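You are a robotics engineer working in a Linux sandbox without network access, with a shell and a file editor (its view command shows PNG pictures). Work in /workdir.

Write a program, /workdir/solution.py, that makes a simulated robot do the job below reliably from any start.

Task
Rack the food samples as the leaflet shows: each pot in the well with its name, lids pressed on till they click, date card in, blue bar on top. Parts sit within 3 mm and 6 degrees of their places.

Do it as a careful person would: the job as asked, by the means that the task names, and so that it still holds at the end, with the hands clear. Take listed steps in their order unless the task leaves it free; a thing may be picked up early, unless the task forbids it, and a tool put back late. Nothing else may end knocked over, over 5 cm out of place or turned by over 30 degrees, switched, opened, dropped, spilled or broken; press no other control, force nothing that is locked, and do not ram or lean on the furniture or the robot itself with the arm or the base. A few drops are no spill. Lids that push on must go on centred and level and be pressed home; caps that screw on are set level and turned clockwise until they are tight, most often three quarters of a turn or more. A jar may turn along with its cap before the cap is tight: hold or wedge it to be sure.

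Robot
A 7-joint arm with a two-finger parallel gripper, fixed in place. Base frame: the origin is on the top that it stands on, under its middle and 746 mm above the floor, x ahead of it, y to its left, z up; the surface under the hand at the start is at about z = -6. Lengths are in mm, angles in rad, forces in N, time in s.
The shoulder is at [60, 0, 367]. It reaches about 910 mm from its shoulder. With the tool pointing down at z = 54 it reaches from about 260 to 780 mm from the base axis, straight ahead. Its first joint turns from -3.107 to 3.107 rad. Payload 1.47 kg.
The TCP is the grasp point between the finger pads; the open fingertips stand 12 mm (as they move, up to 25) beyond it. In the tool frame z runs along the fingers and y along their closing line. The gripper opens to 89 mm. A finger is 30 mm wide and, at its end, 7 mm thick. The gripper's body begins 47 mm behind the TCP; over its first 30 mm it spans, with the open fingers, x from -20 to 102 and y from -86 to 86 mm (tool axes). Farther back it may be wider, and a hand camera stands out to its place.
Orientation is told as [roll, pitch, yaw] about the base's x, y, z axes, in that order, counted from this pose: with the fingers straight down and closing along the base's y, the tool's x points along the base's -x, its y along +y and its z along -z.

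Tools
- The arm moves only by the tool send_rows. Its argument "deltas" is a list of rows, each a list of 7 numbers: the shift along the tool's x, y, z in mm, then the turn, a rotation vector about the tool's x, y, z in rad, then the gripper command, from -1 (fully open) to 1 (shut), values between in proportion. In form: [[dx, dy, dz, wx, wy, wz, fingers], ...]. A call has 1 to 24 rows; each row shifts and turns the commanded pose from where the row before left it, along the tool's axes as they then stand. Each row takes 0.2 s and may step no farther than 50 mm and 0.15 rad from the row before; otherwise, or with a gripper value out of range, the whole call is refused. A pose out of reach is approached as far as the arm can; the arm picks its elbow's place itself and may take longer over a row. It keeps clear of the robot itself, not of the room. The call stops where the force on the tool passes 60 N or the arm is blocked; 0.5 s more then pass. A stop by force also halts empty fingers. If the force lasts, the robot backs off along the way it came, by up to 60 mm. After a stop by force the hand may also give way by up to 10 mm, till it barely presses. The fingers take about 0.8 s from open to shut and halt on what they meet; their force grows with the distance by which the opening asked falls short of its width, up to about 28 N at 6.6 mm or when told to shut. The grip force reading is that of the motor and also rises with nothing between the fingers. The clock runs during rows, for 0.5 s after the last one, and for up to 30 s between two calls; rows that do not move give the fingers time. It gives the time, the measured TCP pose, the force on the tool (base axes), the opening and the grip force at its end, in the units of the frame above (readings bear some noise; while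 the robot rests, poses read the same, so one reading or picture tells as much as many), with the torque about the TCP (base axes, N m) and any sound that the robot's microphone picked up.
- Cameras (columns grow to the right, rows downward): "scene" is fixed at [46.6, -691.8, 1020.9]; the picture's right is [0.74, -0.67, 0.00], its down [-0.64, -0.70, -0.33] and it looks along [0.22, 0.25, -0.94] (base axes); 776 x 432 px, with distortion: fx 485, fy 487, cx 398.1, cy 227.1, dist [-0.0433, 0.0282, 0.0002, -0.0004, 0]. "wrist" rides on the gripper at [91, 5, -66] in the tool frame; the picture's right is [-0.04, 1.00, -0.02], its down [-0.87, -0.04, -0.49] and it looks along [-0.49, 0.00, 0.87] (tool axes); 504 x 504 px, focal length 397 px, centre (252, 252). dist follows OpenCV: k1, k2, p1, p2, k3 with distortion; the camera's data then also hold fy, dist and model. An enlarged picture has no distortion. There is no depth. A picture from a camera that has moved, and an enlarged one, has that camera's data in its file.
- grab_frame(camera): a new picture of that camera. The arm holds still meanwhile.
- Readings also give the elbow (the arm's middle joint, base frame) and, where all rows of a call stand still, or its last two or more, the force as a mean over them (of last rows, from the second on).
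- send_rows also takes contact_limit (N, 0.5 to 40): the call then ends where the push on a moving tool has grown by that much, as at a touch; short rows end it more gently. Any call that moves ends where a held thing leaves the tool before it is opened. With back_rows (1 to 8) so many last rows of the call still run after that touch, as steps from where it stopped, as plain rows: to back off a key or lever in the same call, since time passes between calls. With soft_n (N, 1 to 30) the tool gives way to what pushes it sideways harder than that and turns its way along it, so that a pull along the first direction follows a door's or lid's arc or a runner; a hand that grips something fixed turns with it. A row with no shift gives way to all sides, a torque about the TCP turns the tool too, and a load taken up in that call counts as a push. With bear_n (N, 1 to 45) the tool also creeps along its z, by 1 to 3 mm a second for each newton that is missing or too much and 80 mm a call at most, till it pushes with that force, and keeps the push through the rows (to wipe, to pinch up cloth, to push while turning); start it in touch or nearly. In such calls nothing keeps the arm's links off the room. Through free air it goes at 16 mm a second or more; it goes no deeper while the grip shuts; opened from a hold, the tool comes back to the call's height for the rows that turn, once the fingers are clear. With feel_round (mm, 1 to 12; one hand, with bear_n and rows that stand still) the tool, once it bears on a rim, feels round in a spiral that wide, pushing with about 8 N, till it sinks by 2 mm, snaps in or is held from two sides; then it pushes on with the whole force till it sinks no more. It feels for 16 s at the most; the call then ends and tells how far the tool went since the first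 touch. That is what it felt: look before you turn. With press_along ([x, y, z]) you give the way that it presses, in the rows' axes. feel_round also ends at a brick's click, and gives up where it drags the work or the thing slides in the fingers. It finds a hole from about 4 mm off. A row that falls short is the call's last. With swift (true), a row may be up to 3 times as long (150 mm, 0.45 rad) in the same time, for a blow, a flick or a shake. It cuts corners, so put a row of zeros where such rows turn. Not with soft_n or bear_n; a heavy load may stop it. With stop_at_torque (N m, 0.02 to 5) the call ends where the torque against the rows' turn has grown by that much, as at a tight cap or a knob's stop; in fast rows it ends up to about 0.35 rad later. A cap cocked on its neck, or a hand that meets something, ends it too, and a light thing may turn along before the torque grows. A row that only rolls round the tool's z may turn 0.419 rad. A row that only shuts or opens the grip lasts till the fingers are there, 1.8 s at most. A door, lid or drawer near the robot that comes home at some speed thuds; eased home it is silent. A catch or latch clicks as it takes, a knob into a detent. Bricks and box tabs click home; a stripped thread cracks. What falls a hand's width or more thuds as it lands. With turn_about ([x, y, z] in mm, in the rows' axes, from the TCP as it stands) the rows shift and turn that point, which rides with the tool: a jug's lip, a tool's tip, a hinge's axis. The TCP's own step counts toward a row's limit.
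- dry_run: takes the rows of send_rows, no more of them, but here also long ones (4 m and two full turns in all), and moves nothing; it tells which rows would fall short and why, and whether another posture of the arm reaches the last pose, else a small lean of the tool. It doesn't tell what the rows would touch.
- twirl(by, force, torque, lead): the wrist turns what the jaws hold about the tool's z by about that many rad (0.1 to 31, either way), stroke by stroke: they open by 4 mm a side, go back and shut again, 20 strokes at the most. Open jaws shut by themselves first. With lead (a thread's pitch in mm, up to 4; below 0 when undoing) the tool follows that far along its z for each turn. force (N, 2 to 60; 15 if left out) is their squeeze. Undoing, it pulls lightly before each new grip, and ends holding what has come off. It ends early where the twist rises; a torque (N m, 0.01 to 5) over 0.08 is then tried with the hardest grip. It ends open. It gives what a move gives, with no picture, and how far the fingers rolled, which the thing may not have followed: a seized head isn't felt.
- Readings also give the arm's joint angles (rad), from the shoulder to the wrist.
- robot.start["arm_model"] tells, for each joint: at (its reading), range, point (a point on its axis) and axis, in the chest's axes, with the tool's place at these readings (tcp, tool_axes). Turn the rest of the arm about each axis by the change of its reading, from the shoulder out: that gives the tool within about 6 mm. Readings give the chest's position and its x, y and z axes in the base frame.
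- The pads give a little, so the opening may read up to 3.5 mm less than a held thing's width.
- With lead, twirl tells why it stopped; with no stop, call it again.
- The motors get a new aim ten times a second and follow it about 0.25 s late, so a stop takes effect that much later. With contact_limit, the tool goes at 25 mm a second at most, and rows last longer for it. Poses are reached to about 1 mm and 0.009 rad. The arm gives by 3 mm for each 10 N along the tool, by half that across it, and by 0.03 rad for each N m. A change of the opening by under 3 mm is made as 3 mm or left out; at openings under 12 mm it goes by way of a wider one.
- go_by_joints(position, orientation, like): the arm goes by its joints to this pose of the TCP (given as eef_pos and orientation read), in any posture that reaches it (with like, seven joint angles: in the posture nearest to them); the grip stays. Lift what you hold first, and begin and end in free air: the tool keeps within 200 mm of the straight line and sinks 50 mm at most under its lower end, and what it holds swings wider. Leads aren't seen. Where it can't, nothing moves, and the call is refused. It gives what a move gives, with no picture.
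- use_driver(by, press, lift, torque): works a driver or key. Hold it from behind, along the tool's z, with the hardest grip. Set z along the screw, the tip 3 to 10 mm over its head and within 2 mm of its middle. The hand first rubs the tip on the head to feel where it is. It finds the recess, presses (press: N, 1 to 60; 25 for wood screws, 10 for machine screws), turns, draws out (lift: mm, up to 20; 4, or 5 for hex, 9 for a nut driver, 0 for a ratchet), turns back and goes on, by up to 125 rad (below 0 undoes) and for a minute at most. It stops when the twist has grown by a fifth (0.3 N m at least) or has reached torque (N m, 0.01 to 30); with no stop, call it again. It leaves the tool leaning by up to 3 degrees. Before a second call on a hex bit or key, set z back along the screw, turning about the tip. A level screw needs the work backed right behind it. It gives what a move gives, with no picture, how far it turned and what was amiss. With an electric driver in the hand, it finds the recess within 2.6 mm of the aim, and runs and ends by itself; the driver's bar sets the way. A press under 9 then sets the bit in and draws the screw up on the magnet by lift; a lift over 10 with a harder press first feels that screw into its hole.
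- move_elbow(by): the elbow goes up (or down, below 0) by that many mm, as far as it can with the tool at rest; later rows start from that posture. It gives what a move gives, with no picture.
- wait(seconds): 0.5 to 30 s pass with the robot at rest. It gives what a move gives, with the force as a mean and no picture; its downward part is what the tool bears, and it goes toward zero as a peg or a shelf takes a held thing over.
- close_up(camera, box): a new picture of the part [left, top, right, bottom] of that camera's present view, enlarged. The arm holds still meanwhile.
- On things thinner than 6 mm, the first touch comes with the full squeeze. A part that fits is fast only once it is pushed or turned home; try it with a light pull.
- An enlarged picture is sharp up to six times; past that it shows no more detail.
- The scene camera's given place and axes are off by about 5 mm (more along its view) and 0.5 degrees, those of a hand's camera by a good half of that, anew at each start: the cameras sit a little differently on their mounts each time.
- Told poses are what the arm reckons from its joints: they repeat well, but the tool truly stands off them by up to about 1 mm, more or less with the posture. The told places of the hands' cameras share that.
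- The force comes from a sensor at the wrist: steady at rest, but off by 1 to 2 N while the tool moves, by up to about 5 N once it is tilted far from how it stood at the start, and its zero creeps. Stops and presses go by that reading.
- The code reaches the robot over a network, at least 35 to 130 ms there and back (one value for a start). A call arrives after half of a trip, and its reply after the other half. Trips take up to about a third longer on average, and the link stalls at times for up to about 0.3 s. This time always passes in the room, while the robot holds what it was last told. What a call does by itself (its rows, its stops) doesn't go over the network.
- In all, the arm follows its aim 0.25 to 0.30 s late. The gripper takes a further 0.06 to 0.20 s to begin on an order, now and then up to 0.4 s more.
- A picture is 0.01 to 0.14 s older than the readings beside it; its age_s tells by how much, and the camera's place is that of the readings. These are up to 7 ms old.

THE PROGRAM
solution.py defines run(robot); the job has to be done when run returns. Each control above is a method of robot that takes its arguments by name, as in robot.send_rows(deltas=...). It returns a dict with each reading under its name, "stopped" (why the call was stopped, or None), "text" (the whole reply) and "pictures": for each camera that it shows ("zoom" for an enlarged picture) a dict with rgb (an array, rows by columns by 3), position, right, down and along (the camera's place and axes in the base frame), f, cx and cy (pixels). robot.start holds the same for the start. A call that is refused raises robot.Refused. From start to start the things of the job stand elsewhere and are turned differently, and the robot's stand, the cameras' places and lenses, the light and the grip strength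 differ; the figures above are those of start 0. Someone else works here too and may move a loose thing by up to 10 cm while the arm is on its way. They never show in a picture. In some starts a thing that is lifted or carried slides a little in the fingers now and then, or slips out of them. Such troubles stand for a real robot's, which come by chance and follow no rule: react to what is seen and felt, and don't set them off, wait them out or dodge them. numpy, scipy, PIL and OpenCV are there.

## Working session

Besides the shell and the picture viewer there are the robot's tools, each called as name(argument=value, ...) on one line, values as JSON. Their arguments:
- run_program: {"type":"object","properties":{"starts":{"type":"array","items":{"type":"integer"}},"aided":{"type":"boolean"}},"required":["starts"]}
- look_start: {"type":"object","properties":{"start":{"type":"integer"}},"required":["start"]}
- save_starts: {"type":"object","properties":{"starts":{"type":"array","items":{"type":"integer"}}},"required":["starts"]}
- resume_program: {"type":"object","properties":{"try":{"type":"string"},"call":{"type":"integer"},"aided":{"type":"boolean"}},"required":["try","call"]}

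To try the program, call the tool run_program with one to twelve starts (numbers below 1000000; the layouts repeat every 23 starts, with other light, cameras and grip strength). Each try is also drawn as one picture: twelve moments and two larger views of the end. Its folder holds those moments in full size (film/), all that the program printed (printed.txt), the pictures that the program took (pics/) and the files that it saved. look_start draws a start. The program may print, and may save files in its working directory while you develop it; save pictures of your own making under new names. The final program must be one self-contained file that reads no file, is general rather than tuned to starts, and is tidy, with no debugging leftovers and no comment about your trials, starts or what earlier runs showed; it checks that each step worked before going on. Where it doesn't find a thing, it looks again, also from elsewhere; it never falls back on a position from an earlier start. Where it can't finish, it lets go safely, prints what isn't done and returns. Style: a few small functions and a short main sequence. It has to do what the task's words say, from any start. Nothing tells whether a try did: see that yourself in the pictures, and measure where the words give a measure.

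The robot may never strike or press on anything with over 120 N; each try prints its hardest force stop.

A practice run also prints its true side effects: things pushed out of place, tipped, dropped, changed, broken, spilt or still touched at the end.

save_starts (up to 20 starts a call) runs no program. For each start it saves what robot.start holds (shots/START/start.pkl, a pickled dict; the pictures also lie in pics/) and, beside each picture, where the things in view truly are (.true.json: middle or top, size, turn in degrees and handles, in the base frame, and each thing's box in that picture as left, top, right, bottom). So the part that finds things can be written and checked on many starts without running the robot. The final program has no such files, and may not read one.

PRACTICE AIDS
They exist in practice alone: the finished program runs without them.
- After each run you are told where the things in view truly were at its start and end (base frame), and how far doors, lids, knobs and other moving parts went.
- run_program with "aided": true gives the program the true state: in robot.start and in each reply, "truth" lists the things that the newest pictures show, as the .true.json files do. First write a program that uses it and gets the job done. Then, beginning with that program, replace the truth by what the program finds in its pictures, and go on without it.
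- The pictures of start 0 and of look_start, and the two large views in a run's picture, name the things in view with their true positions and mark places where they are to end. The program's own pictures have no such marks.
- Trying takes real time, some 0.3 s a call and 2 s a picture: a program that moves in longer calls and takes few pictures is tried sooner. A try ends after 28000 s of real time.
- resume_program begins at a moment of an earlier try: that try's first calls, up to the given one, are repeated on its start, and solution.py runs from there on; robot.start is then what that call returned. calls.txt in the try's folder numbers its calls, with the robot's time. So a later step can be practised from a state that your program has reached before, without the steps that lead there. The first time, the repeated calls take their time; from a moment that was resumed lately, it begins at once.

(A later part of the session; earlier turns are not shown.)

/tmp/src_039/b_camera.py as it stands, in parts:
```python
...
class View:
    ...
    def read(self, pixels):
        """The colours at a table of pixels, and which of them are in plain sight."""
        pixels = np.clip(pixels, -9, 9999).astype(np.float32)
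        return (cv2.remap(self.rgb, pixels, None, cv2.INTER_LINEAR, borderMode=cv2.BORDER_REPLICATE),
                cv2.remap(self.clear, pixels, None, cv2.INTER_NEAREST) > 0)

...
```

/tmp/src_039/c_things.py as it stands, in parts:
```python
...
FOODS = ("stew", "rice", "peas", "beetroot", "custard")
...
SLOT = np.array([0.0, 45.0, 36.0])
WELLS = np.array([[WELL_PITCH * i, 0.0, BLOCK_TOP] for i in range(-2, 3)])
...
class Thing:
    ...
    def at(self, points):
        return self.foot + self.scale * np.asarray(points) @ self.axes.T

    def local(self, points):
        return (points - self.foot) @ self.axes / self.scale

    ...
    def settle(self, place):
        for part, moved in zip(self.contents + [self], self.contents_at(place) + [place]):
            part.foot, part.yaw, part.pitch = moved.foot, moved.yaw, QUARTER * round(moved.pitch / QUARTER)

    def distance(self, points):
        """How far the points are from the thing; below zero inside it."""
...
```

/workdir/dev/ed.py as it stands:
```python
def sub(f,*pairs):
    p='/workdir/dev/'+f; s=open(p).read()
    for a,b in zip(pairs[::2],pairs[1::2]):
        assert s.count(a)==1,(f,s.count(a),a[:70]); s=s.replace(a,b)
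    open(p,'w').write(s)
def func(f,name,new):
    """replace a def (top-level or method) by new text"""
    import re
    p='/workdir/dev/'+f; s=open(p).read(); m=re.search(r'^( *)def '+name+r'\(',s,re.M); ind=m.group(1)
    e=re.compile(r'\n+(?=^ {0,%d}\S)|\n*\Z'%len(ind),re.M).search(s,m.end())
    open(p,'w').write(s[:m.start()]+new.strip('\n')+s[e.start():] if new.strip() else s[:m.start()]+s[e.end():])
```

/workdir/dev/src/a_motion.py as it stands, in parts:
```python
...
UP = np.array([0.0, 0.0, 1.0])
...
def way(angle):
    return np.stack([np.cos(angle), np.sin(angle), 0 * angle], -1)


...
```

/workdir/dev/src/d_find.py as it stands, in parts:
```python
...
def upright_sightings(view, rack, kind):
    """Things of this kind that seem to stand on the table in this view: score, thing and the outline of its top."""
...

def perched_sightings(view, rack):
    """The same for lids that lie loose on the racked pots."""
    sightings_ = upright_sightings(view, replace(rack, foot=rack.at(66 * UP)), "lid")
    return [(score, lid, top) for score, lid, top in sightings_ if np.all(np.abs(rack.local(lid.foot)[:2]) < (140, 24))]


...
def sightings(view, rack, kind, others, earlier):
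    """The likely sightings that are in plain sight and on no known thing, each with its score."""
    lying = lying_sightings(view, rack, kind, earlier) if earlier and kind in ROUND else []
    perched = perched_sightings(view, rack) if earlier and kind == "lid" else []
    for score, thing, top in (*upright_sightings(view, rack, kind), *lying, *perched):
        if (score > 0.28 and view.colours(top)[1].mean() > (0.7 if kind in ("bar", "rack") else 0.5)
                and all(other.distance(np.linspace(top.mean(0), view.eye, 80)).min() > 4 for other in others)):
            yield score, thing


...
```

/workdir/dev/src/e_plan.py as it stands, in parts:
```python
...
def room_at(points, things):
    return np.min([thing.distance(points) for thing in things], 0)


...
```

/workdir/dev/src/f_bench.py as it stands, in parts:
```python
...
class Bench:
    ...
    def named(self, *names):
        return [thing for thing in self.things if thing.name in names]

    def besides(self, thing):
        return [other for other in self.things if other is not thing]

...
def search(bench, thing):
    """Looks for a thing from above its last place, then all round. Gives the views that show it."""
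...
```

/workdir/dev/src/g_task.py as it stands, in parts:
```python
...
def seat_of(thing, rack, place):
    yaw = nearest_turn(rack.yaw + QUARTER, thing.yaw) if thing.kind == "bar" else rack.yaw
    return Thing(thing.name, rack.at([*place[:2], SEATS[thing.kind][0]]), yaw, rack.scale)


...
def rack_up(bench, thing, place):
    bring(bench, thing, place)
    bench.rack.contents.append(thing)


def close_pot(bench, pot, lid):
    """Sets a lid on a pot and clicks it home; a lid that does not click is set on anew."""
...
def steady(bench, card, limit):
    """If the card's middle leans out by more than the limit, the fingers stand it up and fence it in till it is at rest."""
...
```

```bash
cd /workdir/dev; cat src/e_plan.py src/f_bench.py
```

```text
# ---------------------------------------------------------------- choosing poses and ways
# A load is a thing in the hand's frame: origin at the TCP, x toward the camera, z against the fingers.

HEADINGS = np.linspace(-np.pi, np.pi, 24, endpoint=False)
PITCHES = np.arange(-8, 12) / 10
BARRED = 1000.0
HOVER = 70.0
# The room between each finger and a thing that is to be taken: as a rule, and in a crowded place.
WIDE, NARROW = 11.0, 4.0
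# The further room that the empty and the carrying hand give to some things.
BERTHS = {"robot": (7.0, 7.0), "card": (0.0, 14.0), "leaflet": (0.0, 8.0)}


def hand_frame(pose):
    return turn(pose[..., 3], -pose[..., 4])


def in_room(load, pose):
    return Thing(load.name, pose[:3] + hand_frame(pose) @ load.foot, pose[3] + load.yaw, load.scale, load.pitch - pose[4])


def in_hand(thing, pose):
    return Thing(thing.name, (thing.foot - pose[:3]) @ hand_frame(pose), wrap(thing.yaw - pose[3]), thing.scale,
                 thing.pitch + pose[4])


def grip_on(thing, pitch):
    """The load that a thing makes when the fingers take it with this pitch against its own axis."""
    width, height, depth = thing.scale * np.array(GRIPS[thing.kind])
    corner = 0.0
    if thing.kind in ("lid", "bar"):
        corner = np.clip(-30 * pitch, -9, 9)
        depth = (depth - (15 - abs(corner)) * abs(np.sin(pitch))) / np.cos(pitch)
    else:
        depth *= 0.4 if thing.pitch else max(np.cos(pitch) ** 2, 0.4)
    foot = [corner, 0, depth - fingertip(width)] - height * turn(0.0, pitch)[:, 2]
    return Thing(thing.name, foot, 0.0, thing.scale, pitch)


def poses_for(load, foot, yaws, lean=0.0):
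    """The poses that hold a load with its foot at a point and with this lean, one for each yaw."""
    poses = np.stack(np.broadcast_arrays(*foot.T, yaws - load.yaw, load.pitch - lean), -1)
    return shifted(poses, -hand_frame(poses) @ load.foot)


def resting(load, place, yaws, lean):
    """The poses at which a round load rests on a place of the table, upright or on its side."""
    radius, _, height = load.scale * np.array(SOLIDS[load.kind][0][4:])
    return poses_for(load, place + radius * abs(np.sin(lean)) * UP - height / 2 * np.sin(lean) * way(yaws), yaws, lean)


def grasps_of(thing, load, flip):
    """The poses that take a thing as this load; a thing that is not round from above, from one of its two sides."""
    yaws = np.array([thing.yaw + np.pi * flip]) if thing.has_sides else HEADINGS
    return poses_for(load, thing.foot, yaws, thing.pitch * (-1) ** flip)


def balls(width, load):
    """Balls (x, y, z, radius) that cover the hand and its load."""
    y, tip = width / 2, -fingertip(width)
    side = [(x, y + 4, tip + 4, 4) for x in (-12, 0, 12)] + [(x, y + 7, tip + 22, 7) for x in (-9, 9)]
    side += [(0, y + 15, tip + 45, 16), (0, y + 22, tip + 71, 20), (0, 20, 66, 22), (0, 28, 105, 42), (0, 10, 160, 55),
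             (0, 0, 230, 65), (92, 5, 78, 27), (56, 0, 85, 24)]
    parts = [side, np.multiply(side, [1, -1, 1, 1])]
    if load:
        _, _, length, breadth, corner, bottom, top = SOLIDS[load.kind][0]
        lines = [np.linspace(-half, half, 3 + int(half / 8)) for half in (length + 0.8 * corner, breadth + 0.8 * corner)]
        level, points = np.r_[0, 0, 0, 0, load.pitch], list(product(*lines, (bottom - HANGS[load.kind], bottom, top)))
        parts.append(in_room(load, level).at(points) @ hand_frame(level) @ np.eye(3, 4))
    return np.vstack(parts)


def clearance(poses, things, width, load=None):
    """The least gap between the hand and the things, for each pose."""
    cover = balls(width, load)
    middles = poses[..., None, :3] + cover[:, :3] @ hand_frame(poses).swapaxes(-1, -2)
    return np.min([(thing.distance(middles) - cover[:, 3]).min(-1) - BERTHS.get(thing.kind, (0, 0))[bool(load)]
                   for thing in things], 0)


def strain(poses):
    """How awkward poses are for the arm."""
    reach, twist = stretch(poses), np.abs(spin(poses))
    radius, angle = bearing(wrist(poses))
    askew = np.abs(wrap(angle - bearing(poses)[1]))
    barred = (reach < WRIST_NEAR) | (reach > WRIST_FAR) | (twist > MAX_SPIN) | (radius < 190)
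    return (BARRED * barred + 6 * ramp(reach, 250, WRIST_NEAR) ** 2 + 4 * ramp(reach, 625, WRIST_FAR)
            + 3 * ramp(radius, 290, 190) + 8 * ramp(angle, 1.85, 2.2) + 12 * ramp(askew, 0.35, 0.8)
            + 2 * (twist / MAX_SPIN) ** 3)


def effort(poses, things, width):
    """The cost of working at poses: strain, and crowding there and on the way in."""
    steps = np.stack([backed(poses, distance) for distance in (0, HOVER / 2, HOVER)])
    gap = clearance(steps, things, width).min(0)
    return strain(steps).max(0) + 5 * ramp(gap, 25, 0) ** 2 + 33 * ramp(gap, 2, -8) + BARRED * (gap < -8)


def jaws_for(thing, spare):
    return thing.scale * GRIPS[thing.kind][0] + 2 * spare


def easiest(grasps, thing, things):
    costs = np.minimum(effort(grasps, things, jaws_for(thing, WIDE)), effort(grasps, things, jaws_for(thing, NARROW)) + 12)
    return costs.min(), grasps[np.argmin(costs)]


def plan_grasp(thing, seat, things, caution=1):
    """The best load and pose to take a thing with, and its pose at the seat: None if it needs a new grip first.

    The greater the caution, the more an easy way of taking it counts.
    """
    options = []
    ends = (0, 40) if thing.pitch and thing.kind == "pot" else (0,)  # a fallen pot may be taken near either end
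    twists = (0, -0.6, 0.6, -1.2, 1.2) if thing.kind == "bar" else (0,)  # and the bar's round knob from any side
    for pitch, flip, end, twist in product(PITCHES, (0, 1), ends, twists):
        load = grip_on(thing, pitch + thing.pitch * (-1) ** flip)
        load.foot, load.yaw = load.at(end * UP), twist
        taking, grasp = easiest(grasps_of(thing, load, flip), thing, things)
        pose = poses_for(load, seat.foot, seat.yaw + np.pi * flip)
        seating = effort(pose, things, jaws_for(thing, 5)) + 25 * abs(pitch) + 8 * abs(twist)
        options.append((taking + end / 10, seating, load, grasp, pose))
    detour = 0 if thing.pitch else min(option[1] for option in options) + (4 if thing.kind in ROUND else BARRED)
    options += [(taking, detour + 3 * abs(grasp[4]), load, grasp, None) for taking, _, load, grasp, _ in options]
    taking, seating, load, grasp, pose = min(options, key=lambda option: caution * option[0] + option[1])
    if taking + seating >= BARRED:
        raise Trouble(f"no way to take the {thing.name}")
    return load, grasp, pose


def room_at(points, things):
    return np.min([thing.distance(points) for thing in things], 0)


def free_spot(near, holds, things):
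    """A roomy place and a heading that suit all these (load, lean) pairs; it lies between things on the table."""
    feet = [near] + [thing.foot for thing in things]
    places = np.vstack([np.linspace(a, b, 9)[1:-1] for a, b in combinations(feet, 2)])
    places[:, 2] = near[2]
    radius, pitch = bearing(places)[0], np.mean([load.pitch - lean for load, lean in holds])
    costs = (((radius - 490 - 160 * pitch) / 90) ** 2 + BARRED * (np.abs(radius - 480) > 190)
             + 25 * np.maximum((90 - room_at(places, things)) / 60, 0) ** 4 + np.linalg.norm(places - near, axis=1) / 70)
    options = []
    for _ in range(25):
        place = places[np.argmin(costs)]
        efforts = sum(effort(resting(load, place, HEADINGS, lean), things, jaws_for(load, 8)) for load, lean in holds)
        options.append((costs.min() + efforts.min(), place, HEADINGS[np.argmin(efforts)]))
        costs += BARRED * (np.linalg.norm(places - place, axis=1) < 30)
    return min(options, key=lambda option: option[0])[1:]


def lane(start, goal, things):
    """Points on the table from start to goal: round the things where that is not far, and wide of the tall ones."""
    lines = [np.arange(min(ends) - 165, max(ends) + 165, 10.0) for ends in zip(start[:2], goal[:2])]
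    points = np.vstack([[*goal[:2], start[2]], start, list(product(*lines, start[2:]))])
    radius = bearing(points)[0]
    toll = 1 + 60 * ramp(radius, 300, 100) + 5 * ramp(radius, 680, 900)
    for height, berth, weight in ((5, 45, 4), (50, 50, 8), (85, 70, 16), (280, 165, 600)):
        toll += weight * ramp(room_at(points + height * UP, things), berth, 15)
    tree = cKDTree(points)
    links = tree.sparse_distance_matrix(tree, 23.0, output_type="coo_matrix")
    links.data *= toll[links.row] + toll[links.col]
    onward, path = dijkstra(links, indices=0, return_predecessors=True)[1], [1]
    while path[-1]:
        path.append(onward[path[-1]])
    return points[path]


def lengths(steps):
    return np.r_[0, np.cumsum(steps)]


def low_carry(start, goal, things, load, table):
    """Poses that carry a round thing low over the table, where a fall does the least harm."""
    first, last = in_room(load, start), in_room(load, goal)
    feet = lane(np.r_[first.foot[:2], table], last.foot, things)
    gone = lengths(np.linalg.norm(np.diff(feet, axis=0), axis=1))
    slopes = [end.foot[2] - 1.5 * np.maximum(apart - 45, 0) for end, apart in ((first, gone), (last, gone[-1] - gone))]
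    feet[:, 2] = np.maximum(np.max(slopes, 0), table + HANGS[load.kind] + 10)
    twists = [spin(pose) + bearing(pose)[1] - bearing(end.foot)[1] for pose, end in ((start, first), (goal, last))]
    twist, lean = (np.interp(gone, gone[[0, -1]], ends) for ends in (twists, (first.pitch, last.pitch)))
    return poses_for(load, feet, bearing(feet)[1] + twist, lean)


def drawn_in(poses, things):
    """The poses, moved toward the base where the hand would come near the wall."""
    walls = [thing for thing in things if thing.name == "wall"]
    for _ in walls * 3:
        short = np.maximum(25 - clearance(poses, walls, FULL_OPEN), 0)
        poses = shifted(poses, -short[..., None] * way(bearing(poses)[1]))
    return poses


def off_base(pose, things, width, load):
    """The pose moved out from the base, and as far up as it takes to be clear there."""
    radius, angle = bearing(pose)
    poses = shifted(pose, (260 - radius) * way(angle) + np.arange(0.0, 200.0, 10.0)[:, None] * UP)
    return poses[np.argmax(np.minimum(clearance(poses, things, width, load), 10 if load else 35))]


def way_out(pose, things, width, load):
    """The nearest pose at this height from which a load can rise past the robot's plate, which overhangs the table."""
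    distances = np.arange(0.0, 200.0, 10.0)
    poses = shifted(pose, distances[:, None, None] * way(HEADINGS))
    over = np.min([clearance(shifted(poses, lift * UP), things[:1], width, load) for lift in (25, 50, 75)], 0)
    beside = np.minimum.accumulate(clearance(poses, things, width, load))
    costs = distances[:, None] + 30 * np.maximum(18 - over, 0) + 30 * np.maximum(min(beside[0, 0], 12) - beside, 0)
    return poses.reshape(-1, 5)[np.argmin(costs + strain(poses))]


def route(poses, things, width, load):
    """Evenly spaced poses along these, raised wherever the hand or its load would come near a thing."""
    stride, margin = (20.0, 10.0) if load else (38.0, 35.0)
    steps = np.diff(poses, axis=0)
    gone = lengths(np.maximum(np.linalg.norm(steps[:, :3], axis=1), 280 * np.hypot(*steps[:, 3:].T)))
    lifts, index = np.arange(0.0, 300.0, 10.0), np.arange(2 + int(gone[-1] / stride))
    path = np.stack([np.interp(index * gone[-1] / index[-1], gone, column) for column in poses.T], 1)
    path = drawn_in(path, things)
    if not load and len(path) > 4:
        path[:, 2] = np.maximum(path[:, 2], 130)
    gaps = clearance(shifted(path[:, None], lifts[:, None] * UP), things, width, load)
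    wanted = np.minimum(gaps[0, 0] + 0.25 * stride * index, gaps[-1, 0] + 0.25 * stride * index[::-1])
    wanted = np.minimum(np.minimum(wanted, margin), gaps.max(1)) - 0.5
    need = lifts[np.argmax(gaps >= wanted[:, None], 1)]
    path[:, 2] += np.max(need - stride * np.maximum(np.abs(index - index[:, None]) - 1, 0), 1)
    beyond_reach = np.minimum(np.maximum(stretch(path) - 632, 0), 10 * np.minimum(index, index[::-1]))
    path[:, :3] -= beyond_reach[:, None] * way(bearing(path)[1])
    return np.vstack([path, poses[-1]])


# ---------------------------------------------------------------- the robot at its table


class Bench:
    """The arm, its camera, and what is known of the things on the table."""

    def __init__(self, robot):
        self.arm, self.mount, self.white = Arm(robot), np.zeros(6), 1.0
        self.things, self.rack, self.earlier = [Thing("robot", np.zeros(3))], None, []
        self.held = self.load = self.grasp = None
        camera = robot.start["pictures"]["wrist"]
        self.eye, self.gaze = np.array([camera["position"] - self.arm.at, camera["along"]]) @ self.arm.axes

    def named(self, *names):
        return [thing for thing in self.things if thing.name in names]

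    def besides(self, thing):
        return [other for other in self.things if other is not thing]

    def look(self):
        self.arm.rest()
        picture = self.arm.robot.grab_frame(camera="wrist")["pictures"]["wrist"]
        return View(dict(picture, tcp=self.arm.at), self.arm.axes, self.arm.reply["opening"], self.mount, self.white)

    def sight(self, point, distance, heading, pitch):
        """The pose that puts a point in the middle of the picture."""
        pose = np.r_[point, heading, pitch]
        return shifted(pose, -axes(pose) @ (self.eye + distance * self.gaze))

    def look_down(self, point, height):
        """A view of a point from as straight above as is easy for the arm."""
        radius, angle = np.clip(bearing(point), [230, -2.3], [800, 1.8])
        aside = radius - np.clip(radius, 440, 700)
        pitch = np.arctan2(-self.gaze[0], self.gaze[2]) + np.arctan2(aside, height)
        if self.arm.at[2] < 300:
            self.go(self.perch(self.arm.at))
        self.swing(self.sight(SHOULDER * [1, 1, 0] + radius * way(angle), np.hypot(height, aside), angle, pitch))
        return self.look()

    def go(self, goal):
        """Moves to a pose clear of all things; close to the robot's plate it goes straight out and in."""
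        stops, width = [self.arm.pose, goal], self.arm.reply["opening"]
        if self.load and self.load.kind == "bar":
            stops[1:1] = [way_out(pose, self.things, width, self.load) for pose in stops]
        elif np.linalg.norm((goal - stops[0])[:2]) > 40:
            if self.load and self.load.kind in ROUND:
                poses = low_carry(*stops, self.things, self.load, self.rack.foot[2])
                return self.arm.move(route(poses, self.things, width, self.load), 48.0)
            stops[1:1] = [off_base(pose, self.things, width, self.load) for pose in stops if bearing(pose)[0] < 220]
        self.arm.move(np.vstack([route(leg, self.things, width, self.load) for leg in map(sweep, stops, stops[1:])]), 48.0)

    def swing(self, goal):
        """Goes to a high pose by the joints, through a nearer one if the wall is in the way."""
        path = sweep(self.arm.pose, drawn_in(goal, self.things))
        inner = drawn_in(path, self.things)
        apart = np.linalg.norm(inner - path, axis=1)
        if apart.max() > 20:
            self.arm.unwind(inner[np.argmax(apart)])
        self.arm.unwind(path[-1])

    def perch(self, near):
        """An easy pose above all things."""
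        angle = np.clip(bearing(near)[1], -2.0, 1.7)
        return drawn_in(np.r_[SHOULDER + 510 * way(angle) - 22 * UP, angle, 0.0], self.things)

    def ease_elbow(self, toward):
        """Puts the arm into its plain posture, if it is high up or twisted."""
        if self.arm.at[2] < 300 and self.arm.is_twisted:
            self.go(self.perch(self.arm.at))
        if self.arm.at[2] > 300:
            self.swing(self.perch(toward))


def find_rack(bench):
    """Finds and measures the rack, and reads which food each well is for."""
    bench.arm.move(raised_to(bench.arm.pose, 350))
    start = bearing(bench.arm.pose)[1]
    for angle in sorted(np.arange(-2.0, 1.9, 0.4), key=lambda angle: abs(angle - 0.7 * start)):
        rack = spot_rack(bench.look_down(SHOULDER + 440 * way(angle), 700))
        if rack is None:
            continue
        middle = rack.at(WELLS[2])
        views = [bench.look_down(middle, 650), bench.look_down(middle, 450)]
        for twist in (-2.1, -0.7, 0.7, 2.1):
            bench.swing(bench.sight(middle, 300, bearing(middle)[1] + twist, 0.0))
            views.append(bench.look())
        rack, mount, match = calibrate(views, rack)
        if match > 0.85:
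            bench.rack, bench.mount, bench.white = rack, mount, white_of(views[1], rack)
            bench.things.append(rack)
            return read_strips(views, rack, bench.white)
    raise Trouble("the rack was not found")


def overview(bench, shift=0.0):
    """Views from above all round the rack."""
    places = [(0, -150), (-330, -130), (-330, 130), (0, 170), (300, 130), (300, -150)]
    return [bench.look_down(bench.rack.at([x * (1 + shift), y * (1 + shift), 0]), 600) for x, y in places]


def survey(bench):
    """Notes where the loose things are, and the leaflet with the wall behind it."""
    wanted = [*FOODS, *["lid"] * 5, "stand", "bar"]
    for shift in (0.0, 0.5, -0.4):
        views = overview(bench, shift)
        bench.earlier += views
        if not bench.named("leaflet"):
            leaflet = spot_leaflet(views, bench.rack)
            bench.things += [leaflet, Thing("wall", leaflet.foot, leaflet.yaw)]
        for kind in ("lid", "bar", "pot", "stand"):
            for thing in spot(views, bench.rack, kind, bench.things):
                if thing.name in wanted:
                    wanted.remove(thing.name)
                    bench.things.append(thing)
        if not wanted:
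            bench.things.append(card_in(*bench.named("stand"), bench.rack))
            return
    raise Trouble("not found: " + ", ".join(wanted))


def candidates(bench, thing, views, least=None):
    """Where the views seem to show a thing, surest first.

    With a least match, its last place is tried too. Without, it may have fallen on its side.
    """
    others = bench.besides(thing)
    fixed = [other for other in others if other.kind in ("robot", "rack", "leaflet", thing.kind)]
    expected, earlier = ([(SURE - least, thing)], []) if least else ([], bench.earlier)
    return [found for found in spot(views, bench.rack, thing.kind, fixed, expected, earlier)
            if found.name == thing.name and (not found.pitch or room_at(found.middle, others) > 9)]


def recognise(bench, thing, views, least=None):
    """Measures a thing wherever the views show it, the card by its stand."""
    if thing.kind == "card":
        stand, = bench.named("stand")
        seen = recognise(bench, stand, views, least)
        thing.settle(card_in(stand, bench.rack))
        return seen
    found = candidates(bench, thing, views, least)
    if found:
        thing.settle(found[0])
    return bool(found)


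def confirm_fallen(bench, thing, views):
    """From afar much looks like a thing on its side, so this looks closely at the likeliest places."""
    return recognise(bench, thing, [bench.look_down(guess.middle, 380) for guess in candidates(bench, thing, views)[:3]])


def search(bench, thing):
    """Looks for a thing from above its last place, then all round. Gives the views that show it."""
    views = [bench.look_down(thing.foot, 450)]
    if recognise(bench, thing, views) and not thing.pitch:
        return views
    for shift in (0.0, 0.5):
        views += overview(bench, shift)
        if recognise(bench, thing, views) and (not thing.pitch or confirm_fallen(bench, thing, views) or shift):
            return views
    raise Trouble(f"the {thing.name} was not found")


def follow_rack(bench, views):
    """Follows small shifts of the rack, which stands loose on the table. Gives how well it matches the views."""
    hiding = bench.things + [in_room(load, bench.arm.pose) for load in [bench.load] if load]
    found, match = refine(bench.rack, views, (3, 3, 0, 0.02, 0, 0), hiding=hiding)
    if match > 0.75:
        bench.rack.settle(found)
    return match
```

```bash
cd /workdir/dev; cat src/g_task.py; cat dbg.py; cat t52.py
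```

```text
# ---------------------------------------------------------------- taking and placing

# Where a thing ends on the rack: the height of its foot, and the height at which it first meets its seat.
SEATS = {"pot": (11.0, BLOCK_TOP), "lid": (57.0, 67.0), "card": (11.0, SLOT[2]), "bar": (69.0, 89.0)}
# How far under a thing's width the fingers are told to shut: the pots are thin and crack in a hard grip.
SQUEEZE = {"pot": 4.5, "lid": 6.0, "card": 9.0, "bar": 8.0}
# The share of its outline that a thing has to show where it is expected.
LEAST_MATCH = {"pot": 0.45, "lid": 0.55, "card": 0.68, "bar": 0.58}
# Offsets at which a seat is tried, along the thing's x and y.
PROBES = [(0, 0), (0, 0), (-2, 0), (2, 0), (0, 1), (0, -1), (-3.5, 0), (3.5, 0)]
# The hand's pitch before and after it turns a thing by a quarter.
RIGHTING = (1.1 - QUARTER, 1.1)
PRESS = 46.0
TRIES = 8


def approach(bench, thing, seat, caution):
    """Comes over a thing and measures it there, till it lies as expected. Gives the plan for taking it."""
    bench.arm.grip(jaws_for(thing, WIDE))
    for doubt in (0.08, 0.0, -0.06, -0.06):
        load, grasp, onward = plan_grasp(thing, seat, bench.besides(thing), caution)
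        bench.ease_elbow(grasp)
        bench.go(backed(grasp, HOVER))
        before, view = replace(thing), bench.look()
        if not recognise(bench, thing, [view], LEAST_MATCH[thing.kind] + doubt):
            search(bench, thing)
        elif np.linalg.norm(thing.foot - before.foot) < 8 and thing.pitch == before.pitch:
            thing.fallen = thing.pitch != 0 or thing.kind == "lid" and is_hollow(view, thing)
            leans = thing.kind in ROUND and room_at(thing.foot, bench.besides(thing)) < jaws_for(thing, -3) / 2
            poses = grasps_of(thing, load, int(np.cos(grasp[3] - thing.yaw) < 0))
            return load, poses[np.argmax(np.cos(poses[:, 3] - grasp[3]))], None if thing.fallen or leans else onward
    raise Trouble(f"the {thing.name} could not be measured")


def reach_round(bench, thing, grasp):
    """Lowers the open fingers round a thing."""
    arm = bench.arm
    if clearance(grasp, bench.besides(thing), arm.width) < 0:
        arm.grip(jaws_for(thing, NARROW))
    arm.move(backed(grasp, HOVER - 10))
    arm.touch(grasp, 8.0, 5.0)
    if arm.short_of(grasp) > 4.5:
        raise Trouble(f"the fingers did not get round the {thing.name}")


def is_in_place(bench, thing):
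    """Whether a thing, or the card's stand, is still where it was measured, now that the fingers are round it."""
    thing = bench.named("stand")[0] if thing.kind == "card" else thing
    found, match = best_fit(thing, [bench.look()], (8, 8, 0, 0.15 * thing.has_sides), (10, 6, 3, 1.5), [bench.rack])
    L("  -> in place", thing.name, _f(thing.local(found.foot)), round(match, 2), _err(thing))  # DEV
    return match > 0.3 and np.linalg.norm(found.foot - thing.foot) < 5


def take(bench, thing, load, grasp):
    """Closes the fingers on a thing and lifts it off its place."""
    arm, width = bench.arm, jaws_for(thing, 0)
    if arm.grip(max(width - SQUEEZE[thing.kind], 0)) > width + 3 or not arm.holds:
        raise Trouble(f"the {thing.name} is not between the fingers")
    bench.held, bench.load, bench.grasp = thing, load, grasp
    bench.things.remove(thing)
    lifted = shifted(grasp, (24 if thing.kind == "card" else 5) * UP)
    outward = max(-np.tan(grasp[4]), 0) * way(grasp[3])  # fingers that lean back may be under the robot's stand
    arm.move([lifted, shifted(lifted, (HANGS[thing.kind] + 5) * (UP + outward))], 8.0)


def lower(bench, pose, slack, force=4.0):
    """Lowers the load to a pose, or up to the slack below it, till it rests. The card bears only a light touch."""
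    bench.arm.touch(shifted(pose, -slack * UP), 2.0 if bench.held.kind == "card" else force, 2.5)
    if not bench.arm.holds:
        raise Trouble(f"the {bench.held.name} has slipped out")


def release(bench):
    """Opens the fingers, lifts them off and notes where the load was left."""
    pose = bench.arm.pose
    bench.held.settle(in_room(bench.load, pose))
    bench.things.append(bench.held)
    bench.arm.grip(jaws_for(bench.held, 6))
    bench.held = bench.load = None
    bench.arm.send(backed(pose, HOVER), 15.0)
    bench.arm.rest()


def set_down(bench, pose):
    """Puts the load down on the table, or the card into its stand."""
    bench.go(shifted(pose, (80 if bench.held.kind == "card" else 32) * UP))
    lower(bench, pose, 6)
    release(bench)


def stand_aside(bench):
    """Stands the load on a free place; a fallen one is righted there by quarter turns, each with a new grip."""
    thing, lean = bench.held, bench.load.pitch - bench.grasp[4]
    pitches = RIGHTING if lean > -1 else RIGHTING[::-1]
    quarters = thing.fallen * (1 if thing.pitch else 2)
    loads = [grip_on(thing, pitch) for pitch in pitches[2 - quarters:]]
    holds = [(bench.load, lean)] + [(load, load.pitch - pitch) for load in loads for pitch in pitches]
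    place, heading = free_spot(np.r_[thing.foot[:2], bench.rack.foot[2]], holds, bench.things)
    poses = [resting(load, place, heading, lean) for load, lean in holds]
    set_down(bench, poses[0])
    for load, grasp, pose in zip(loads, poses[1::2], poses[2::2]):
        bench.arm.grip(jaws_for(thing, WIDE))
        bench.go(backed(grasp, HOVER))
        reach_round(bench, thing, grasp)
        take(bench, thing, load, grasp)
        set_down(bench, pose)
    thing.foot[2] = place[2]


def line_up(bench, place, heading):
    """Measures the rack from close above it, and a lid or the card in the hand. Gives the pose that seats the load."""
    view, pose, kind = bench.look(), bench.arm.pose, bench.held.kind
    if follow_rack(bench, [view]) < 0.4:
        raise Trouble("the rack is not where it was")
    if kind == "lid":
        bench.load = in_hand(held_lid(in_room(bench.load, pose), view), pose)
    if kind == "card":
        bench.load = in_hand(held_card(in_room(grip_on(bench.held, bench.grasp[4]), pose), view), pose)
    seat = seat_of(bench.held, bench.rack, place)
    return poses_for(bench.load, seat.foot, nearest_turn(seat.yaw, heading))


def is_home(bench, place, pose):
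    """Whether the load is down in its seat. If the hand stands high, the camera tells: the load may have slid."""
    above, kind = bench.arm.at[2] - pose[2], bench.held.kind
    limit = 12.0 if kind in ("pot", "card") else 3.5
    if above < limit or kind in ("lid", "card"):
        return -4.5 < above < limit
    seat, view = seat_of(bench.held, bench.rack, place), bench.look()
    deep, high = (refine(seat.nudged([0, 0, z - SEATS[kind][0], 0, 0, 0]), [view], (1, 1, 0, 0, 0, 0), (3, 1.5), bench.things)[1]
                  for z in SEATS[kind])
    return deep > max(high, LEAST_MATCH[kind])


def push_in(bench, place, pose):
    """Lowers the load gently, then firmly, then feeling round, and tells whether it came home."""
    lower(bench, pose, 8)
    home = is_home(bench, place, pose)
    if home or bench.held.kind == "card":
        return home
    lower(bench, pose, 3, 10.0)
    if is_home(bench, place, pose):
        return True
    bench.arm.feel_round()
    return is_home(bench, place, pose)


def insert(bench, place, pose):
    """Brings the load over its seat and lowers it till it rests at the right depth."""
    arm, kind = bench.arm, bench.held.kind
    high = pose[2] + bench.rack.scale * np.diff(SEATS[kind])[0] + HANGS[kind] + 7
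    bench.go(raised_to(pose, high))
    for x, y in PROBES if kind == "card" else PROBES[:2]:
        pose = shifted(line_up(bench, place, pose[3]), turn(pose[3]) @ [x, y, 0])
        arm.move(raised_to(pose, high), 10.0)
        if push_in(bench, place, pose):
            return
        arm.send(raised_to(arm.pose, high), 10.0)
    raise Trouble(f"the {bench.held.name} did not go in")


def recover(bench):
    """Frees the hand after a mishap: what it still holds goes back to where it was."""
    arm, thing = bench.arm, bench.held
    if thing and arm.holds:
        arm.send(backed(arm.pose, 40), 15.0)
        arm.rest()
        set_down(bench, bench.grasp)
    elif thing:
        release(bench)
    else:
        arm.grip(arm.reply["opening"] + 12)
        arm.send(backed(arm.pose, 40), 15.0)
        arm.rest()


def seat_of(thing, rack, place):
    yaw = nearest_turn(rack.yaw + QUARTER, thing.yaw) if thing.kind == "bar" else rack.yaw
    return Thing(thing.name, rack.at([*place[:2], SEATS[thing.kind][0]]), yaw, rack.scale)


def as_seated(bench, thing, place, views):
    """Fits a thing at its place in the rack. Gives it as found, as it should sit, and the match of its outline."""
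    follow_rack(bench, views)
    seat = seat_of(thing, bench.rack, place)
    found, match = best_fit(seat, views, (2, 2, 0, 0), (3.5, 2, 1.2), bench.besides(thing))
    return found, seat, match


def shows_seated(bench, thing, place, views):
    """Whether the views show the thing sitting at its place in the rack."""
    found, seat, match = as_seated(bench, thing, place, views)
    L("  -> seated", thing.name, _f(seat.local(found.foot)[:2]), round(match, 2), round(min(unlikeness(view, found) for view in views)) if thing.kind == "pot" else '')  # DEV
    return (match > LEAST_MATCH[thing.kind] and np.linalg.norm(found.foot - seat.foot) < 4.5
            and (thing.kind != "pot" or min(unlikeness(view, found) for view in views) < 20))


def bring(bench, thing, place):
    """Puts a thing at its place (x, y on the rack), and tries again after a mishap."""
    caution = 1.0
    for _ in range(TRIES):
        try:
            load, grasp, onward = approach(bench, thing, seat_of(thing, bench.rack, place), caution)
            reach_round(bench, thing, grasp)
            if caution < 3 and not thing.fallen and not is_in_place(bench, thing):
                raise Trouble(f"the {thing.name} has been moved")
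            take(bench, thing, load, grasp)
            if onward is None:
                stand_aside(bench)
                caution = 0.5
                continue
            insert(bench, place, onward)
            release(bench)
            if shows_seated(bench, thing, place, [bench.look()]):
                thing.foot[2] = seat_of(thing, bench.rack, place).foot[2]
                return
        except Trouble:
            recover(bench)
            caution += 1
        if shows_seated(bench, thing, place, search(bench, bench.rack)):
            thing.settle(seat_of(thing, bench.rack, place))
            return
        thing.foot[2] = bench.rack.foot[2]
        search(bench, thing)
    raise Trouble(f"the {thing.name} is not in its place")


def press(bench, lid):
    """Presses a lid with the shut fingers, harder and harder, till it clicks or bears the full force."""
    arm, top = bench.arm, lid.at([0, 0, 13.5])
    tips = [Thing("lid", -fingertip(0.0) * UP - [15 * np.sign(pitch), 0, 0], pitch=pitch) for pitch in PITCHES[4:13]]
    poses = np.vstack([poses_for(tip, top, HEADINGS) for tip in tips])
    pose = poses[np.argmin(effort(poses, bench.besides(lid), 0.0) + 15 * np.abs(poses[:, 4]) + 5 * (poses[:, 4] != 0)
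                           + 0.2 * np.abs(spin(poses) - spin(arm.pose)))]
    arm.grip(0.0)
    bench.go(shifted(pose, 14 * UP))
    arm.touch(shifted(pose, 5 * UP))
    pose, depth, pace = arm.pose, 9.0, 0.45  # slowly: a lid that is struck clicks before it is down
    while depth < 47 and not arm.send(shifted(pose, -depth * UP), pace):
        force = np.array(arm.reply["ft_force"])
        if force[2] > PRESS or arm.reply.get("heard"):
            break
        pose[:2] += 0.12 * force[:2]  # give way sideways, so as not to drag the rack
        depth, pace = depth + (2.5 if force[2] < 30 else 1.2), 0.9
    arm.stay()
    arm.send(shifted(pose, HOVER * UP), 12.0)


def rack_up(bench, thing, place):
    bring(bench, thing, place)
    bench.rack.contents.append(thing)


def close_pot(bench, pot, lid):
    """Sets a lid on a pot and clicks it home; a lid that does not click is set on anew."""
    bench.arm.sounds = ""
    for _ in range(3):
        bring(bench, lid, bench.rack.local(pot.foot))
        if "snap" not in bench.arm.sounds:
            press(bench, lid)
        if "snap" in bench.arm.sounds:
            bench.rack.contents.append(lid)
            return follow_rack(bench, [bench.look()])
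    raise Trouble(f"the lid of the {pot.name} did not click")


def steady(bench, card, limit):
    """If the card's middle leans out by more than the limit, the fingers stand it up and fence it in till it is at rest."""
    arm = bench.arm
    for _ in range(5):
        grasp = plan_grasp(card, card, bench.besides(card))[1]
        bench.ease_elbow(grasp)
        bench.go(backed(grasp, HOVER))
        found, seat, _ = as_seated(bench, card, SLOT, [bench.look()])
        L("  -> steady", _f(seat.local(found.middle)[:2]), [u["tilt"] for u in _S["truth"] if "date" in u["name"]])  # DEV
        if abs(seat.local(found.middle)[1]) * card.scale < limit:
            return
        arm.grip(jaws_for(card, 13))
        if not arm.touch(grasp, 8.0, 5.0):
            arm.grip(arm.grip(0.0) + 3.5)
            arm.stay(4)
        arm.send(backed(grasp, HOVER), 8.0)


def let_go(bench):
    """Sets the load down on whatever is under it, and lifts the hand clear."""
    if bench.held:
        depth = in_room(bench.load, bench.arm.pose).foot[2] - bench.rack.foot[2]
        bench.arm.touch(shifted(bench.arm.pose, -depth * UP))
        release(bench)
    bench.arm.touch(backed(bench.arm.pose, HOVER), 10.0)


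def run(robot):
    bench, left = Bench(robot), ["pots", "lids", "date card", "bar"]
    try:
        foods = find_rack(bench)
        survey(bench)
        for food, well in zip(foods, WELLS):
            rack_up(bench, *bench.named(food), well)
        left.remove("pots")
        for food, lid in zip(foods, bench.named("lid")):
            close_pot(bench, *bench.named(food), lid)
        left.remove("lids")
        search(bench, bench.rack)
        rack_up(bench, *bench.named("card"), SLOT)
        steady(bench, *bench.named("card"), 1.5)
        left.remove("date card")
        rack_up(bench, *bench.named("bar"), WELLS[2])
        steady(bench, *bench.named("card"), 2.9)
        search(bench, bench.rack)
    except (Trouble, robot.Refused) as trouble:
        print(f"Stopped: {trouble}. Not done: {', '.join(left)}.")
        let_go(bench)


# ======== DEV ONLY
import pickle, sys as _sys, time as _time, traceback
np.set_printoptions(suppress=True, precision=2, linewidth=220)
_log = open('log.txt', 'w'); _S = dict(truth=[], pics=[], known=[], n=0, bench=None)
def L(*a):
    print(*a, file=_log); _log.flush()
def _f(a, n=1): return str(np.round(np.asarray(a, float), n).tolist()).replace(', ', ' ')
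_KEY = {'card': 'date', 'rack': 'rack', 'stand': 'stand', 'bar': 'bar', 'lid': 'lid', 'leaflet': 'leaf'}
def _err(t):
    c = t.at([0, -2, 44.4] if t.kind == 'rack' else [0, 0, max(b[6] for b in SOLIDS[t.kind]) / 2])
    ts = [u for u in _S['truth'] if _KEY.get(t.name, t.name) in u['name']]
    if not ts: return '-'
    u = min(ts, key=lambda u: np.linalg.norm(c - u['centre']))
    return f"err{_f((c - u['centre']) @ turn(t.yaw))} tilt {np.degrees(t.pitch):.1f}/{np.degrees(t.roll):.1f} true {u.get('tilt')}" + (f" dyaw {np.degrees(wrap(4 * (t.yaw - np.radians(u['yaw']))) / 4):.1f}" if t.kind not in ('pot', 'lid') else '')
class _Robot:
    def __init__(s, r): s.r = r; s.start = r.start; s.Refused = r.Refused
    def __getattr__(s, name):
        def call(**k):
            r = getattr(s.r, name)(**k); _S['n'] += 1
            if name == 'grab_frame':
                _S['truth'] = r.get('truth', [])
                for t in _S['truth']:
                    old = [u for u in _S['known'] if u['name'] == t['name']]
                    o = min(old, key=lambda u: np.linalg.norm(np.subtract(u['centre'], t['centre'])), default=None)
                    d = o and np.linalg.norm(np.subtract(o['centre'], t['centre']))
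                    if o is None or ('lid' in t['name'] and d > 4): _S['known'].append(dict(t))
                    else:
                        if d > 3: L('      moved', t['name'], o['centre'], t['centre'], 'tilt', t.get('tilt'))
                        o.update(t)
            elif 'eef_pos' in r:
                if r.get('heard'): _S['F'] = r['ft_force']
                if r.get('heard') not in (None, 'snap'): L('!! HEARD', r['heard'])
                o = {a: b for a, b in k.items() if a in ('contact_limit', 'bear_n', 'feel_round', 'soft_n')}
                L(f"    #{_S['n']} {name[:4]} {len(k.get('deltas', []))} {o or ''} t{r['time']:.0f} {_f(r['eef_pos'])} {_f(r['orientation'], 2)} F{_f(r['ft_force'], 0)} w{r['opening']}/{r['grasp_force']:.0f} q{_f(r['joint angles'])}", r.get('heard') or '', ('STOP ' + r['stopped'][:170]) if r['stopped'] else '')
            return r
        return call
def _wrap(name, post=None):
    fn = globals()[name]
    def inner(*a, **k):
        L(name, *[x.name for x in a if isinstance(x, Thing)])
        if name in ('line_up', 'recognise', 'shows_seated') and _S['pics']: _S['pics'][-1]['tag'] = name
        try: out = fn(*a, **k)
        except Trouble as e:
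            L('!! TROUBLE in', name, e); raise
        if post: post(out, *a)
        return out
    globals()[name] = inner
for _n in ('search', 'approach', 'reach_round', 'take', 'release', 'set_down', 'insert', 'recover', 'bring'): _wrap(_n)
_wrap('press', lambda o, b, *a: L('  -> pressed', _S.get('F')))
_wrap('survey', lambda o, b: L('  ', [(t.name, _f(t.foot[:2], 0), getattr(t, 'score', 0)) for t in b.things]))
_wrap('calibrate', lambda o, *a: L('  cal', _err(o[0]), round(o[0].scale, 3), _f(o[1]), round(o[2], 2)))
_wrap('recognise', lambda o, b, t, *a: L('  ->', o and _err(t)))
_wrap('lower', lambda o, b, p, *a: L('  -> above', round(b.arm.at[2] - p[2], 1)))
_wrap('is_home', lambda o, b, _, p: L('  -> home', o, round(b.arm.at[2] - p[2], 1)))
_wrap('plan_grasp', lambda o, *a: L('  ->', _f(o[1], 2), 'stretch', round(stretch(o[1])), 'spin', round(spin(o[1]), 1), 'regrasp' if o[2] is None else ''))
_wrap('line_up', lambda o, b, *a: L('  -> load', b.load.name, _f(b.load.foot), _err(in_room(b.load, b.arm.pose))))
_wrap('shows_seated')
_refine = refine
def refine(thing, views, *a, **k):
    o = _refine(thing, views, *a, **k)
    L('      refine', thing.name, 'd', _f(thing.local(o[0].foot)), f'm {o[1]:.2f}', _err(o[0]))
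    return o
_look = Bench.look
def _look2(b):
    v = _look(b); cp = lambda t: t and dict(name=t.name, foot=t.foot.copy(), yaw=t.yaw, scale=t.scale, pitch=t.pitch, roll=t.roll)
    p = dict(v.picture, at=b.arm.at, axes=b.arm.axes, pose=b.arm.pose, opening=b.arm.reply['opening'], truth=_S['truth'], mount=b.mount, white=b.white, load=cp(b.load), things=[cp(t) for t in b.things], tag=_sys._getframe(1).f_code.co_name, call=_S['n'])
    p['png'] = cv2.imencode('.png', p.pop('rgb'))[1]; _S['pics'].append(p); L(f"    look {len(_S['pics']) - 1} #{_S['n']}")
    return v
Bench.look = _look2
_run = run
def run(robot):
    t0 = _time.process_time()
    try: _run(_Robot(robot))
    except Exception: L(traceback.format_exc()); print(traceback.format_exc()[-300:])
    L('cpu', _time.process_time() - t0); pickle.dump(_S['pics'], open('looks.pkl', 'wb'))
import lib
from lib import *
lib.L=lambda *a:0
V=looks('041_start147'); k=[i for i,v in enumerate(V) if v.p['call']>283][0]
b=Bench.__new__(Bench); b.things=V[k].things; b.rack=V[k].rack; b.earlier=[v for v in V if v.rack][:6]
lid=b.things[-1]; print(lid.name,lid.foot)
for views in ([V[k]],V[k:k+7]):
    print([(c.foot.round(),c.pitch,c.score) for c in candidates(b,lid,views)])
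k=[i for i,v in enumerate(V) if v.p['call']>254][0]
print([(c.foot.round(),c.pitch,c.score) for c in candidates(b,lid,[V[k]])])
```

```bash
cd /workdir/dev; cat ed.py; python3 - <<'E'
from ed import *
func('src/d_find.py','perched_sightings','''def perched_sightings(view, rack, others):
    """The same for lids that lie loose on the racked pots."""
    for score, lid, top in upright_sightings(view, replace(rack, foot=rack.at(66 * UP)), "lid"):
        if np.all(np.abs(rack.local(lid.foot)[:2]) < (140, 24)) and all(other.distance(lid.foot) > 10 for other in others):
            yield score, lid, top
''')
sub('src/d_find.py','perched_sightings(view, rack) if','perched_sightings(view, rack, others) if')
E
python3 t52.py; cat t50.py; cat smoke.py
```

```text
def sub(f,*pairs):
    p='/workdir/dev/'+f; s=open(p).read()
    for a,b in zip(pairs[::2],pairs[1::2]):
        assert s.count(a)==1,(f,s.count(a),a[:70]); s=s.replace(a,b)
    open(p,'w').write(s)
def func(f,name,new):
    """replace a def (top-level or method) by new text"""
    import re
    p='/workdir/dev/'+f; s=open(p).read(); m=re.search(r'^( *)def '+name+r'\(',s,re.M); ind=m.group(1)
    e=re.compile(r'\n+(?=^ {0,%d}\S)|\n*\Z'%len(ind),re.M).search(s,m.end())
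    open(p,'w').write(s[:m.start()]+new.strip('\n')+s[e.start():] if new.strip() else s[:m.start()]+s[e.end():])
lid [344.56 281.37 -10.24]
[(array([351., 280.,  55.]), np.float64(0.0), (0.83, 1.0))]
[(array([351., 280.,  55.]), np.float64(0.0), (0.83, 0.97))]
[(array([357., 194., -10.]), np.float64(0.0), (0.82, 1.0))]
"""kinematic dry run of the whole job: least clearances of all commanded paths. usage: t50.py ROUNDS"""
import lib,collections,traceback
from lib import *
lib.L=lambda *a:0; lib._f=lib._err=lambda *a:0; lib._S={'truth':[]}
class FArm(Arm):
    def __init__(s): s.width=FULL_OPEN; s.sounds=''; s.reply={'opening':FULL_OPEN,'stopped':None,'joint angles':[0]*7,'ft_force':[0,0,0],'heard':'snap'}; s.put(np.r_[500,0,500,0,0.]); s.log=[]
    def put(s,p): s.at=s.aim=p[:3].copy(); s.axes=s.aim_axes=axes(p)
    def send(s,poses,pace=40,**o):
        P=np.vstack([s.pose,poses]); P[:,3]=np.unwrap(P[:,3])
        Q=np.vstack([np.linspace(a,b,3+int(np.linalg.norm(a[:3]-b[:3])/8))[1:] for a,b in zip(P,P[1:])]); b=s.bench
        who='>'.join([f.name for f in traceback.extract_stack() if f.name in('approach','reach_round','take','release','set_down','insert','press','steady','look_down','ease_elbow','unwind','lower')])
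        for t in b.things:
            if t is b.target and ('reach' in who or 'release' in who or 'press' in who or 'steady' in who): continue
            c=clearance(Q,[t],s.reply['opening']); s.log.append((c.min(),who,t.kind,b.target.kind,Q[np.argmin(c)].round(1)))
        s.log.append((650-stretch(Q).max(),who,'FAR',b.target.kind,Q[np.argmax(stretch(Q))].round(1)))
        s.log.append((stretch(Q).min()-150,who,'NEAR',b.target.kind,Q[np.argmin(stretch(Q))].round(1)))
        s.put(P[-1])
        if 'press' in who: s.sounds+='snap'
    def stay(s,*a,**k): pass
    def unwind(s,p): s.send(sweep(s.pose,p)[1:]); s.reply['joint angles'][2]=0
    def grip(s,w):
        s.width=w; s.reply['opening']=w+3 if sys._getframe(1).f_code.co_name=='take' else w; return s.reply['opening']
def one(job):
    run,seed=job; rng=np.random.default_rng(seed*1000+int(run[9:]))
    p=next(p for p in pickle.load(open(f'/workdir/runs/{run}/looks.pkl','rb')) if len(p['things'])>15)
    b=Bench.__new__(Bench); b.arm=FArm(); b.arm.bench=b; b.things=[Thing(**t) for t in p['things']]; b.rack,=b.named('rack'); b.held=b.load=None
    b.eye,b.gaze=np.array([91,5,-66.]),np.array([-.49,0,.87]); b.look=lambda:None
    def recognise(bench,t,views,least=None):
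        if seed and least and t.kind in ROUND and rng.random()<.25:
            for _ in range(30):
                f=t.foot+rng.uniform(50,100)*way(rng.uniform(0,7))
                if room_at(f+5*UP,bench.besides(t))>45 and room_at(f+80*UP,bench.besides(t))>20: t.foot=f; return False
        b.arm.reply['joint angles'][2]=1.0*(rng.random()<.15)
        return True
    def lower(bench,pose,*a): bench.arm.send(pose)
    lib.recognise=recognise; lib.lower=lower; lib.is_hollow=lambda *a:False; lib.is_in_place=lib.shows_seated=lambda *a:True; lib.follow_rack=lambda *a:1
    lib.held_lid=lib.held_card=lambda t,v:t
    lib.as_seated=lambda bench,t,pl,v:(t.nudged([0,3*(rng.random()<.5),0,0,0,0]),t,1)
    try:
        for f,w in zip(FOODS,WELLS): b.target,=b.named(f); rack_up(b,b.target,w)
        for f,l in zip(FOODS,rng.permutation(b.named('lid'))): b.target=l; close_pot(b,*b.named(f),l)
        search(b,b.rack); b.target,=b.named('card'); rack_up(b,b.target,SLOT); steady(b,b.target,1.5)
        b.target,=b.named('bar'); rack_up(b,b.target,WELLS[2]); b.target,=b.named('card'); steady(b,b.target,2.9); search(b,b.rack)
    except Trouble as e: b.arm.log.append((-99,str(e)[:10],'-',b.target.kind,np.r_[b.target.foot,bearing(b.target.foot)[0]].round()))
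    return [(*r,f'L{int(run[9:])%23}.{seed}') for r in b.arm.log if r[0]<(12 if r[2] in('card','leaflet','wall') else 4)]
if __name__=='__main__':
    runs={int(r[9:])%23:r for r in surveys('03[6-9]_*')+surveys('040_*')}
    R=sum(pmap(one,[(r,s) for s in range(*map(int,sys.argv[1:])) for r in runs.values()]),[]); G=collections.defaultdict(list)
    for r in R: G[r[1:4]].append(r)
    print(len(runs),'layouts')
    for k,v in sorted(G.items(),key=lambda kv:min(r[0] for r in kv[1]))[:32]:
        w=min(v,key=lambda r:r[0]); print(round(w[0]),*k,len(v),w[5],*w[4].tolist())
# smoke.py : runs ../solution.py against a fake robot that replays recorded pictures (catches crashes only)
import pickle,os,sys,copy,numpy as np,cv2
from scipy.spatial.transform import Rotation as R
os.makedirs('/tmp/smoke',exist_ok=True); os.chdir('/tmp/smoke')
G={'__name__':'__main__'}; exec(compile(open('/workdir/solution.py').read(),'solution.py','exec'),G)
P=pickle.load(open('/workdir/runs/019_start1/looks.pkl','rb'))
class Fake:
    class Refused(Exception): pass
    def __init__(s):
        s.start=pickle.load(open('/workdir/shots/1/start.pkl','rb')); s.p=np.array(s.start['eef_pos']); s.o=R.from_euler('xyz',s.start['orientation']); s.w=88.9; s.i=0; s.start.setdefault('stopped',None)
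    def r(s,stop=None): return dict(s.start,eef_pos=s.p.tolist(),orientation=s.o.as_euler('xyz').tolist(),opening=s.w+3,stopped=stop,heard='snap',text='')
    def send_rows(s,deltas,**k):
        F=R.from_matrix(np.diag([-1.,1,-1])); assert 0<len(deltas)<=24
        for d in deltas:
            assert np.linalg.norm(d[:3])<=50 and np.linalg.norm(d[3:6])<=.15 and abs(d[6])<=1 and all(type(x) is float for x in d)
            s.p=s.p+(s.o*F).apply(d[:3]); s.o=s.o*F*R.from_rotvec(d[3:6])*F.inv(); s.w=44.45*(1-d[6])
        if k.get('contact_limit')==4: s.p[2]+=8+np.random.choice([0,0,16]); return s.r('touch')
        return s.r()
    def go_by_joints(s,position,orientation,like): s.p=np.array(position); s.o=R.from_euler('xyz',orientation); return s.r()
    def grab_frame(s,camera):
        p=P[min(s.i,13+s.i%40)]; s.i+=1
        return dict(pictures={'wrist':dict({k:p[k] for k in('position','right','down','along','f','cx','cy')},rgb=cv2.imdecode(p['png'],1))},truth=p['truth'])
def force(name,val):
    f=G[name]; n={}
    def g(b,*a,**k):
        key=getattr(a[0],'kind',''); n[key]=n.get(key,0)+1
        if n[key]<3:
            old=[(t,dict(t.__dict__)) for t in b.things]; f(b,*a,**k)
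            for t,d in old: t.__dict__.update(d)
        return val()
    G[name]=g
np.random.seed(1)
force('recognise',lambda:np.random.rand()>.15); force('follow_rack',lambda:1.); force('shows_seated',lambda:np.random.rand()>.2); force('is_home',lambda:np.random.rand()>.5)
G['run'](Fake()); print('smoke done')
```

```bash
cd /workdir/dev; python3 - <<'E'
s=open('t50.py').read()
s=s.replace('''        b.arm.reply['joint angles'][2]=1.0*''','''        if seed and least and t.kind=='bar' and not hasattr(t,'mv'):
            t.mv=1
            for _ in range(60):
                f=t.foot+rng.uniform(50,100)*way(rng.uniform(0,7)); pts=replace(t,foot=f).at([[0,y,5] for y in range(-160,161,20)])
                if room_at(pts,bench.besides(t)).min()>22: t.foot=f; return False
        b.arm.reply['joint angles'][2]=1.0*''')
s=s.replace('''        for f,w in zip(FOODS,WELLS): b.target,=b.named(f); rack_up(b,b.target,w)
        for f,l in zip(FOODS,rng.permutation(b.named('lid'))): b.target=l; close_pot(b,*b.named(f),l)
        search(b,b.rack); b.target,=b.named('card'); rack_up(b,b.target,SLOT); steady(b,b.target,1.5)
''','''        for t,w in [*zip(b.named(*FOODS),WELLS),*zip(b.named('lid'),WELLS),(b.named('card')[0],SLOT)]: t.settle(seat_of(t,b.rack,w))
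        pg=lib.__dict__.setdefault('pg0',lib.plan_grasp)
        def plan(t,*a):
            o=pg(t,*a)
            if t.kind=='bar' and o[0].yaw: b.arm.log.append((3,'twist',str(o[0].yaw),'bar',o[1].round(1)))
            return o
        lib.plan_grasp=plan
''')
open('t53.py','w').write(s)
E
time python3 t53.py 0 8
```

```text
23 layouts
-49 approach>ease_elbow>unwind wall bar 16 L21.0 498.1 -1.0 499.8 -0.0 0.0
-29 insert robot bar 2 L6.3 123.8 -123.3 80.8 2.9 0.8
-17 take robot bar 3 L6.3 123.8 -123.3 66.9 2.9 0.8
-7 reach_round robot bar 3 L6.3 156.3 -131.5 71.5 2.9 0.8
1 insert>lower card bar 5 L6.3 245.5 -253.0 108.9 3.0 0.8
1 release card bar 6 L6.3 285.4 -257.6 147.9 3.0 0.8
3 twist 1.2 bar 1 L6.1 114.6 -147.9 39.1 4.8 -0.3
3 twist -1.2 bar 2 L12.2 177.8 166.2 39.5 6.2 -0.4
3 twist 0.6 bar 1 L1.4 206.5 184.6 32.1 0.9 -0.2
5 insert card bar 1 L6.3 173.3 -172.8 66.9 2.9 0.8
7 reach_round card bar 2 L17.2 439.3 -24.3 26.4 1.0 0.0
7 take card bar 2 L17.2 439.3 -24.3 28.9 1.0 0.0
real	3m45.830s
user	7m14.578s
sys	0m12.530s
```

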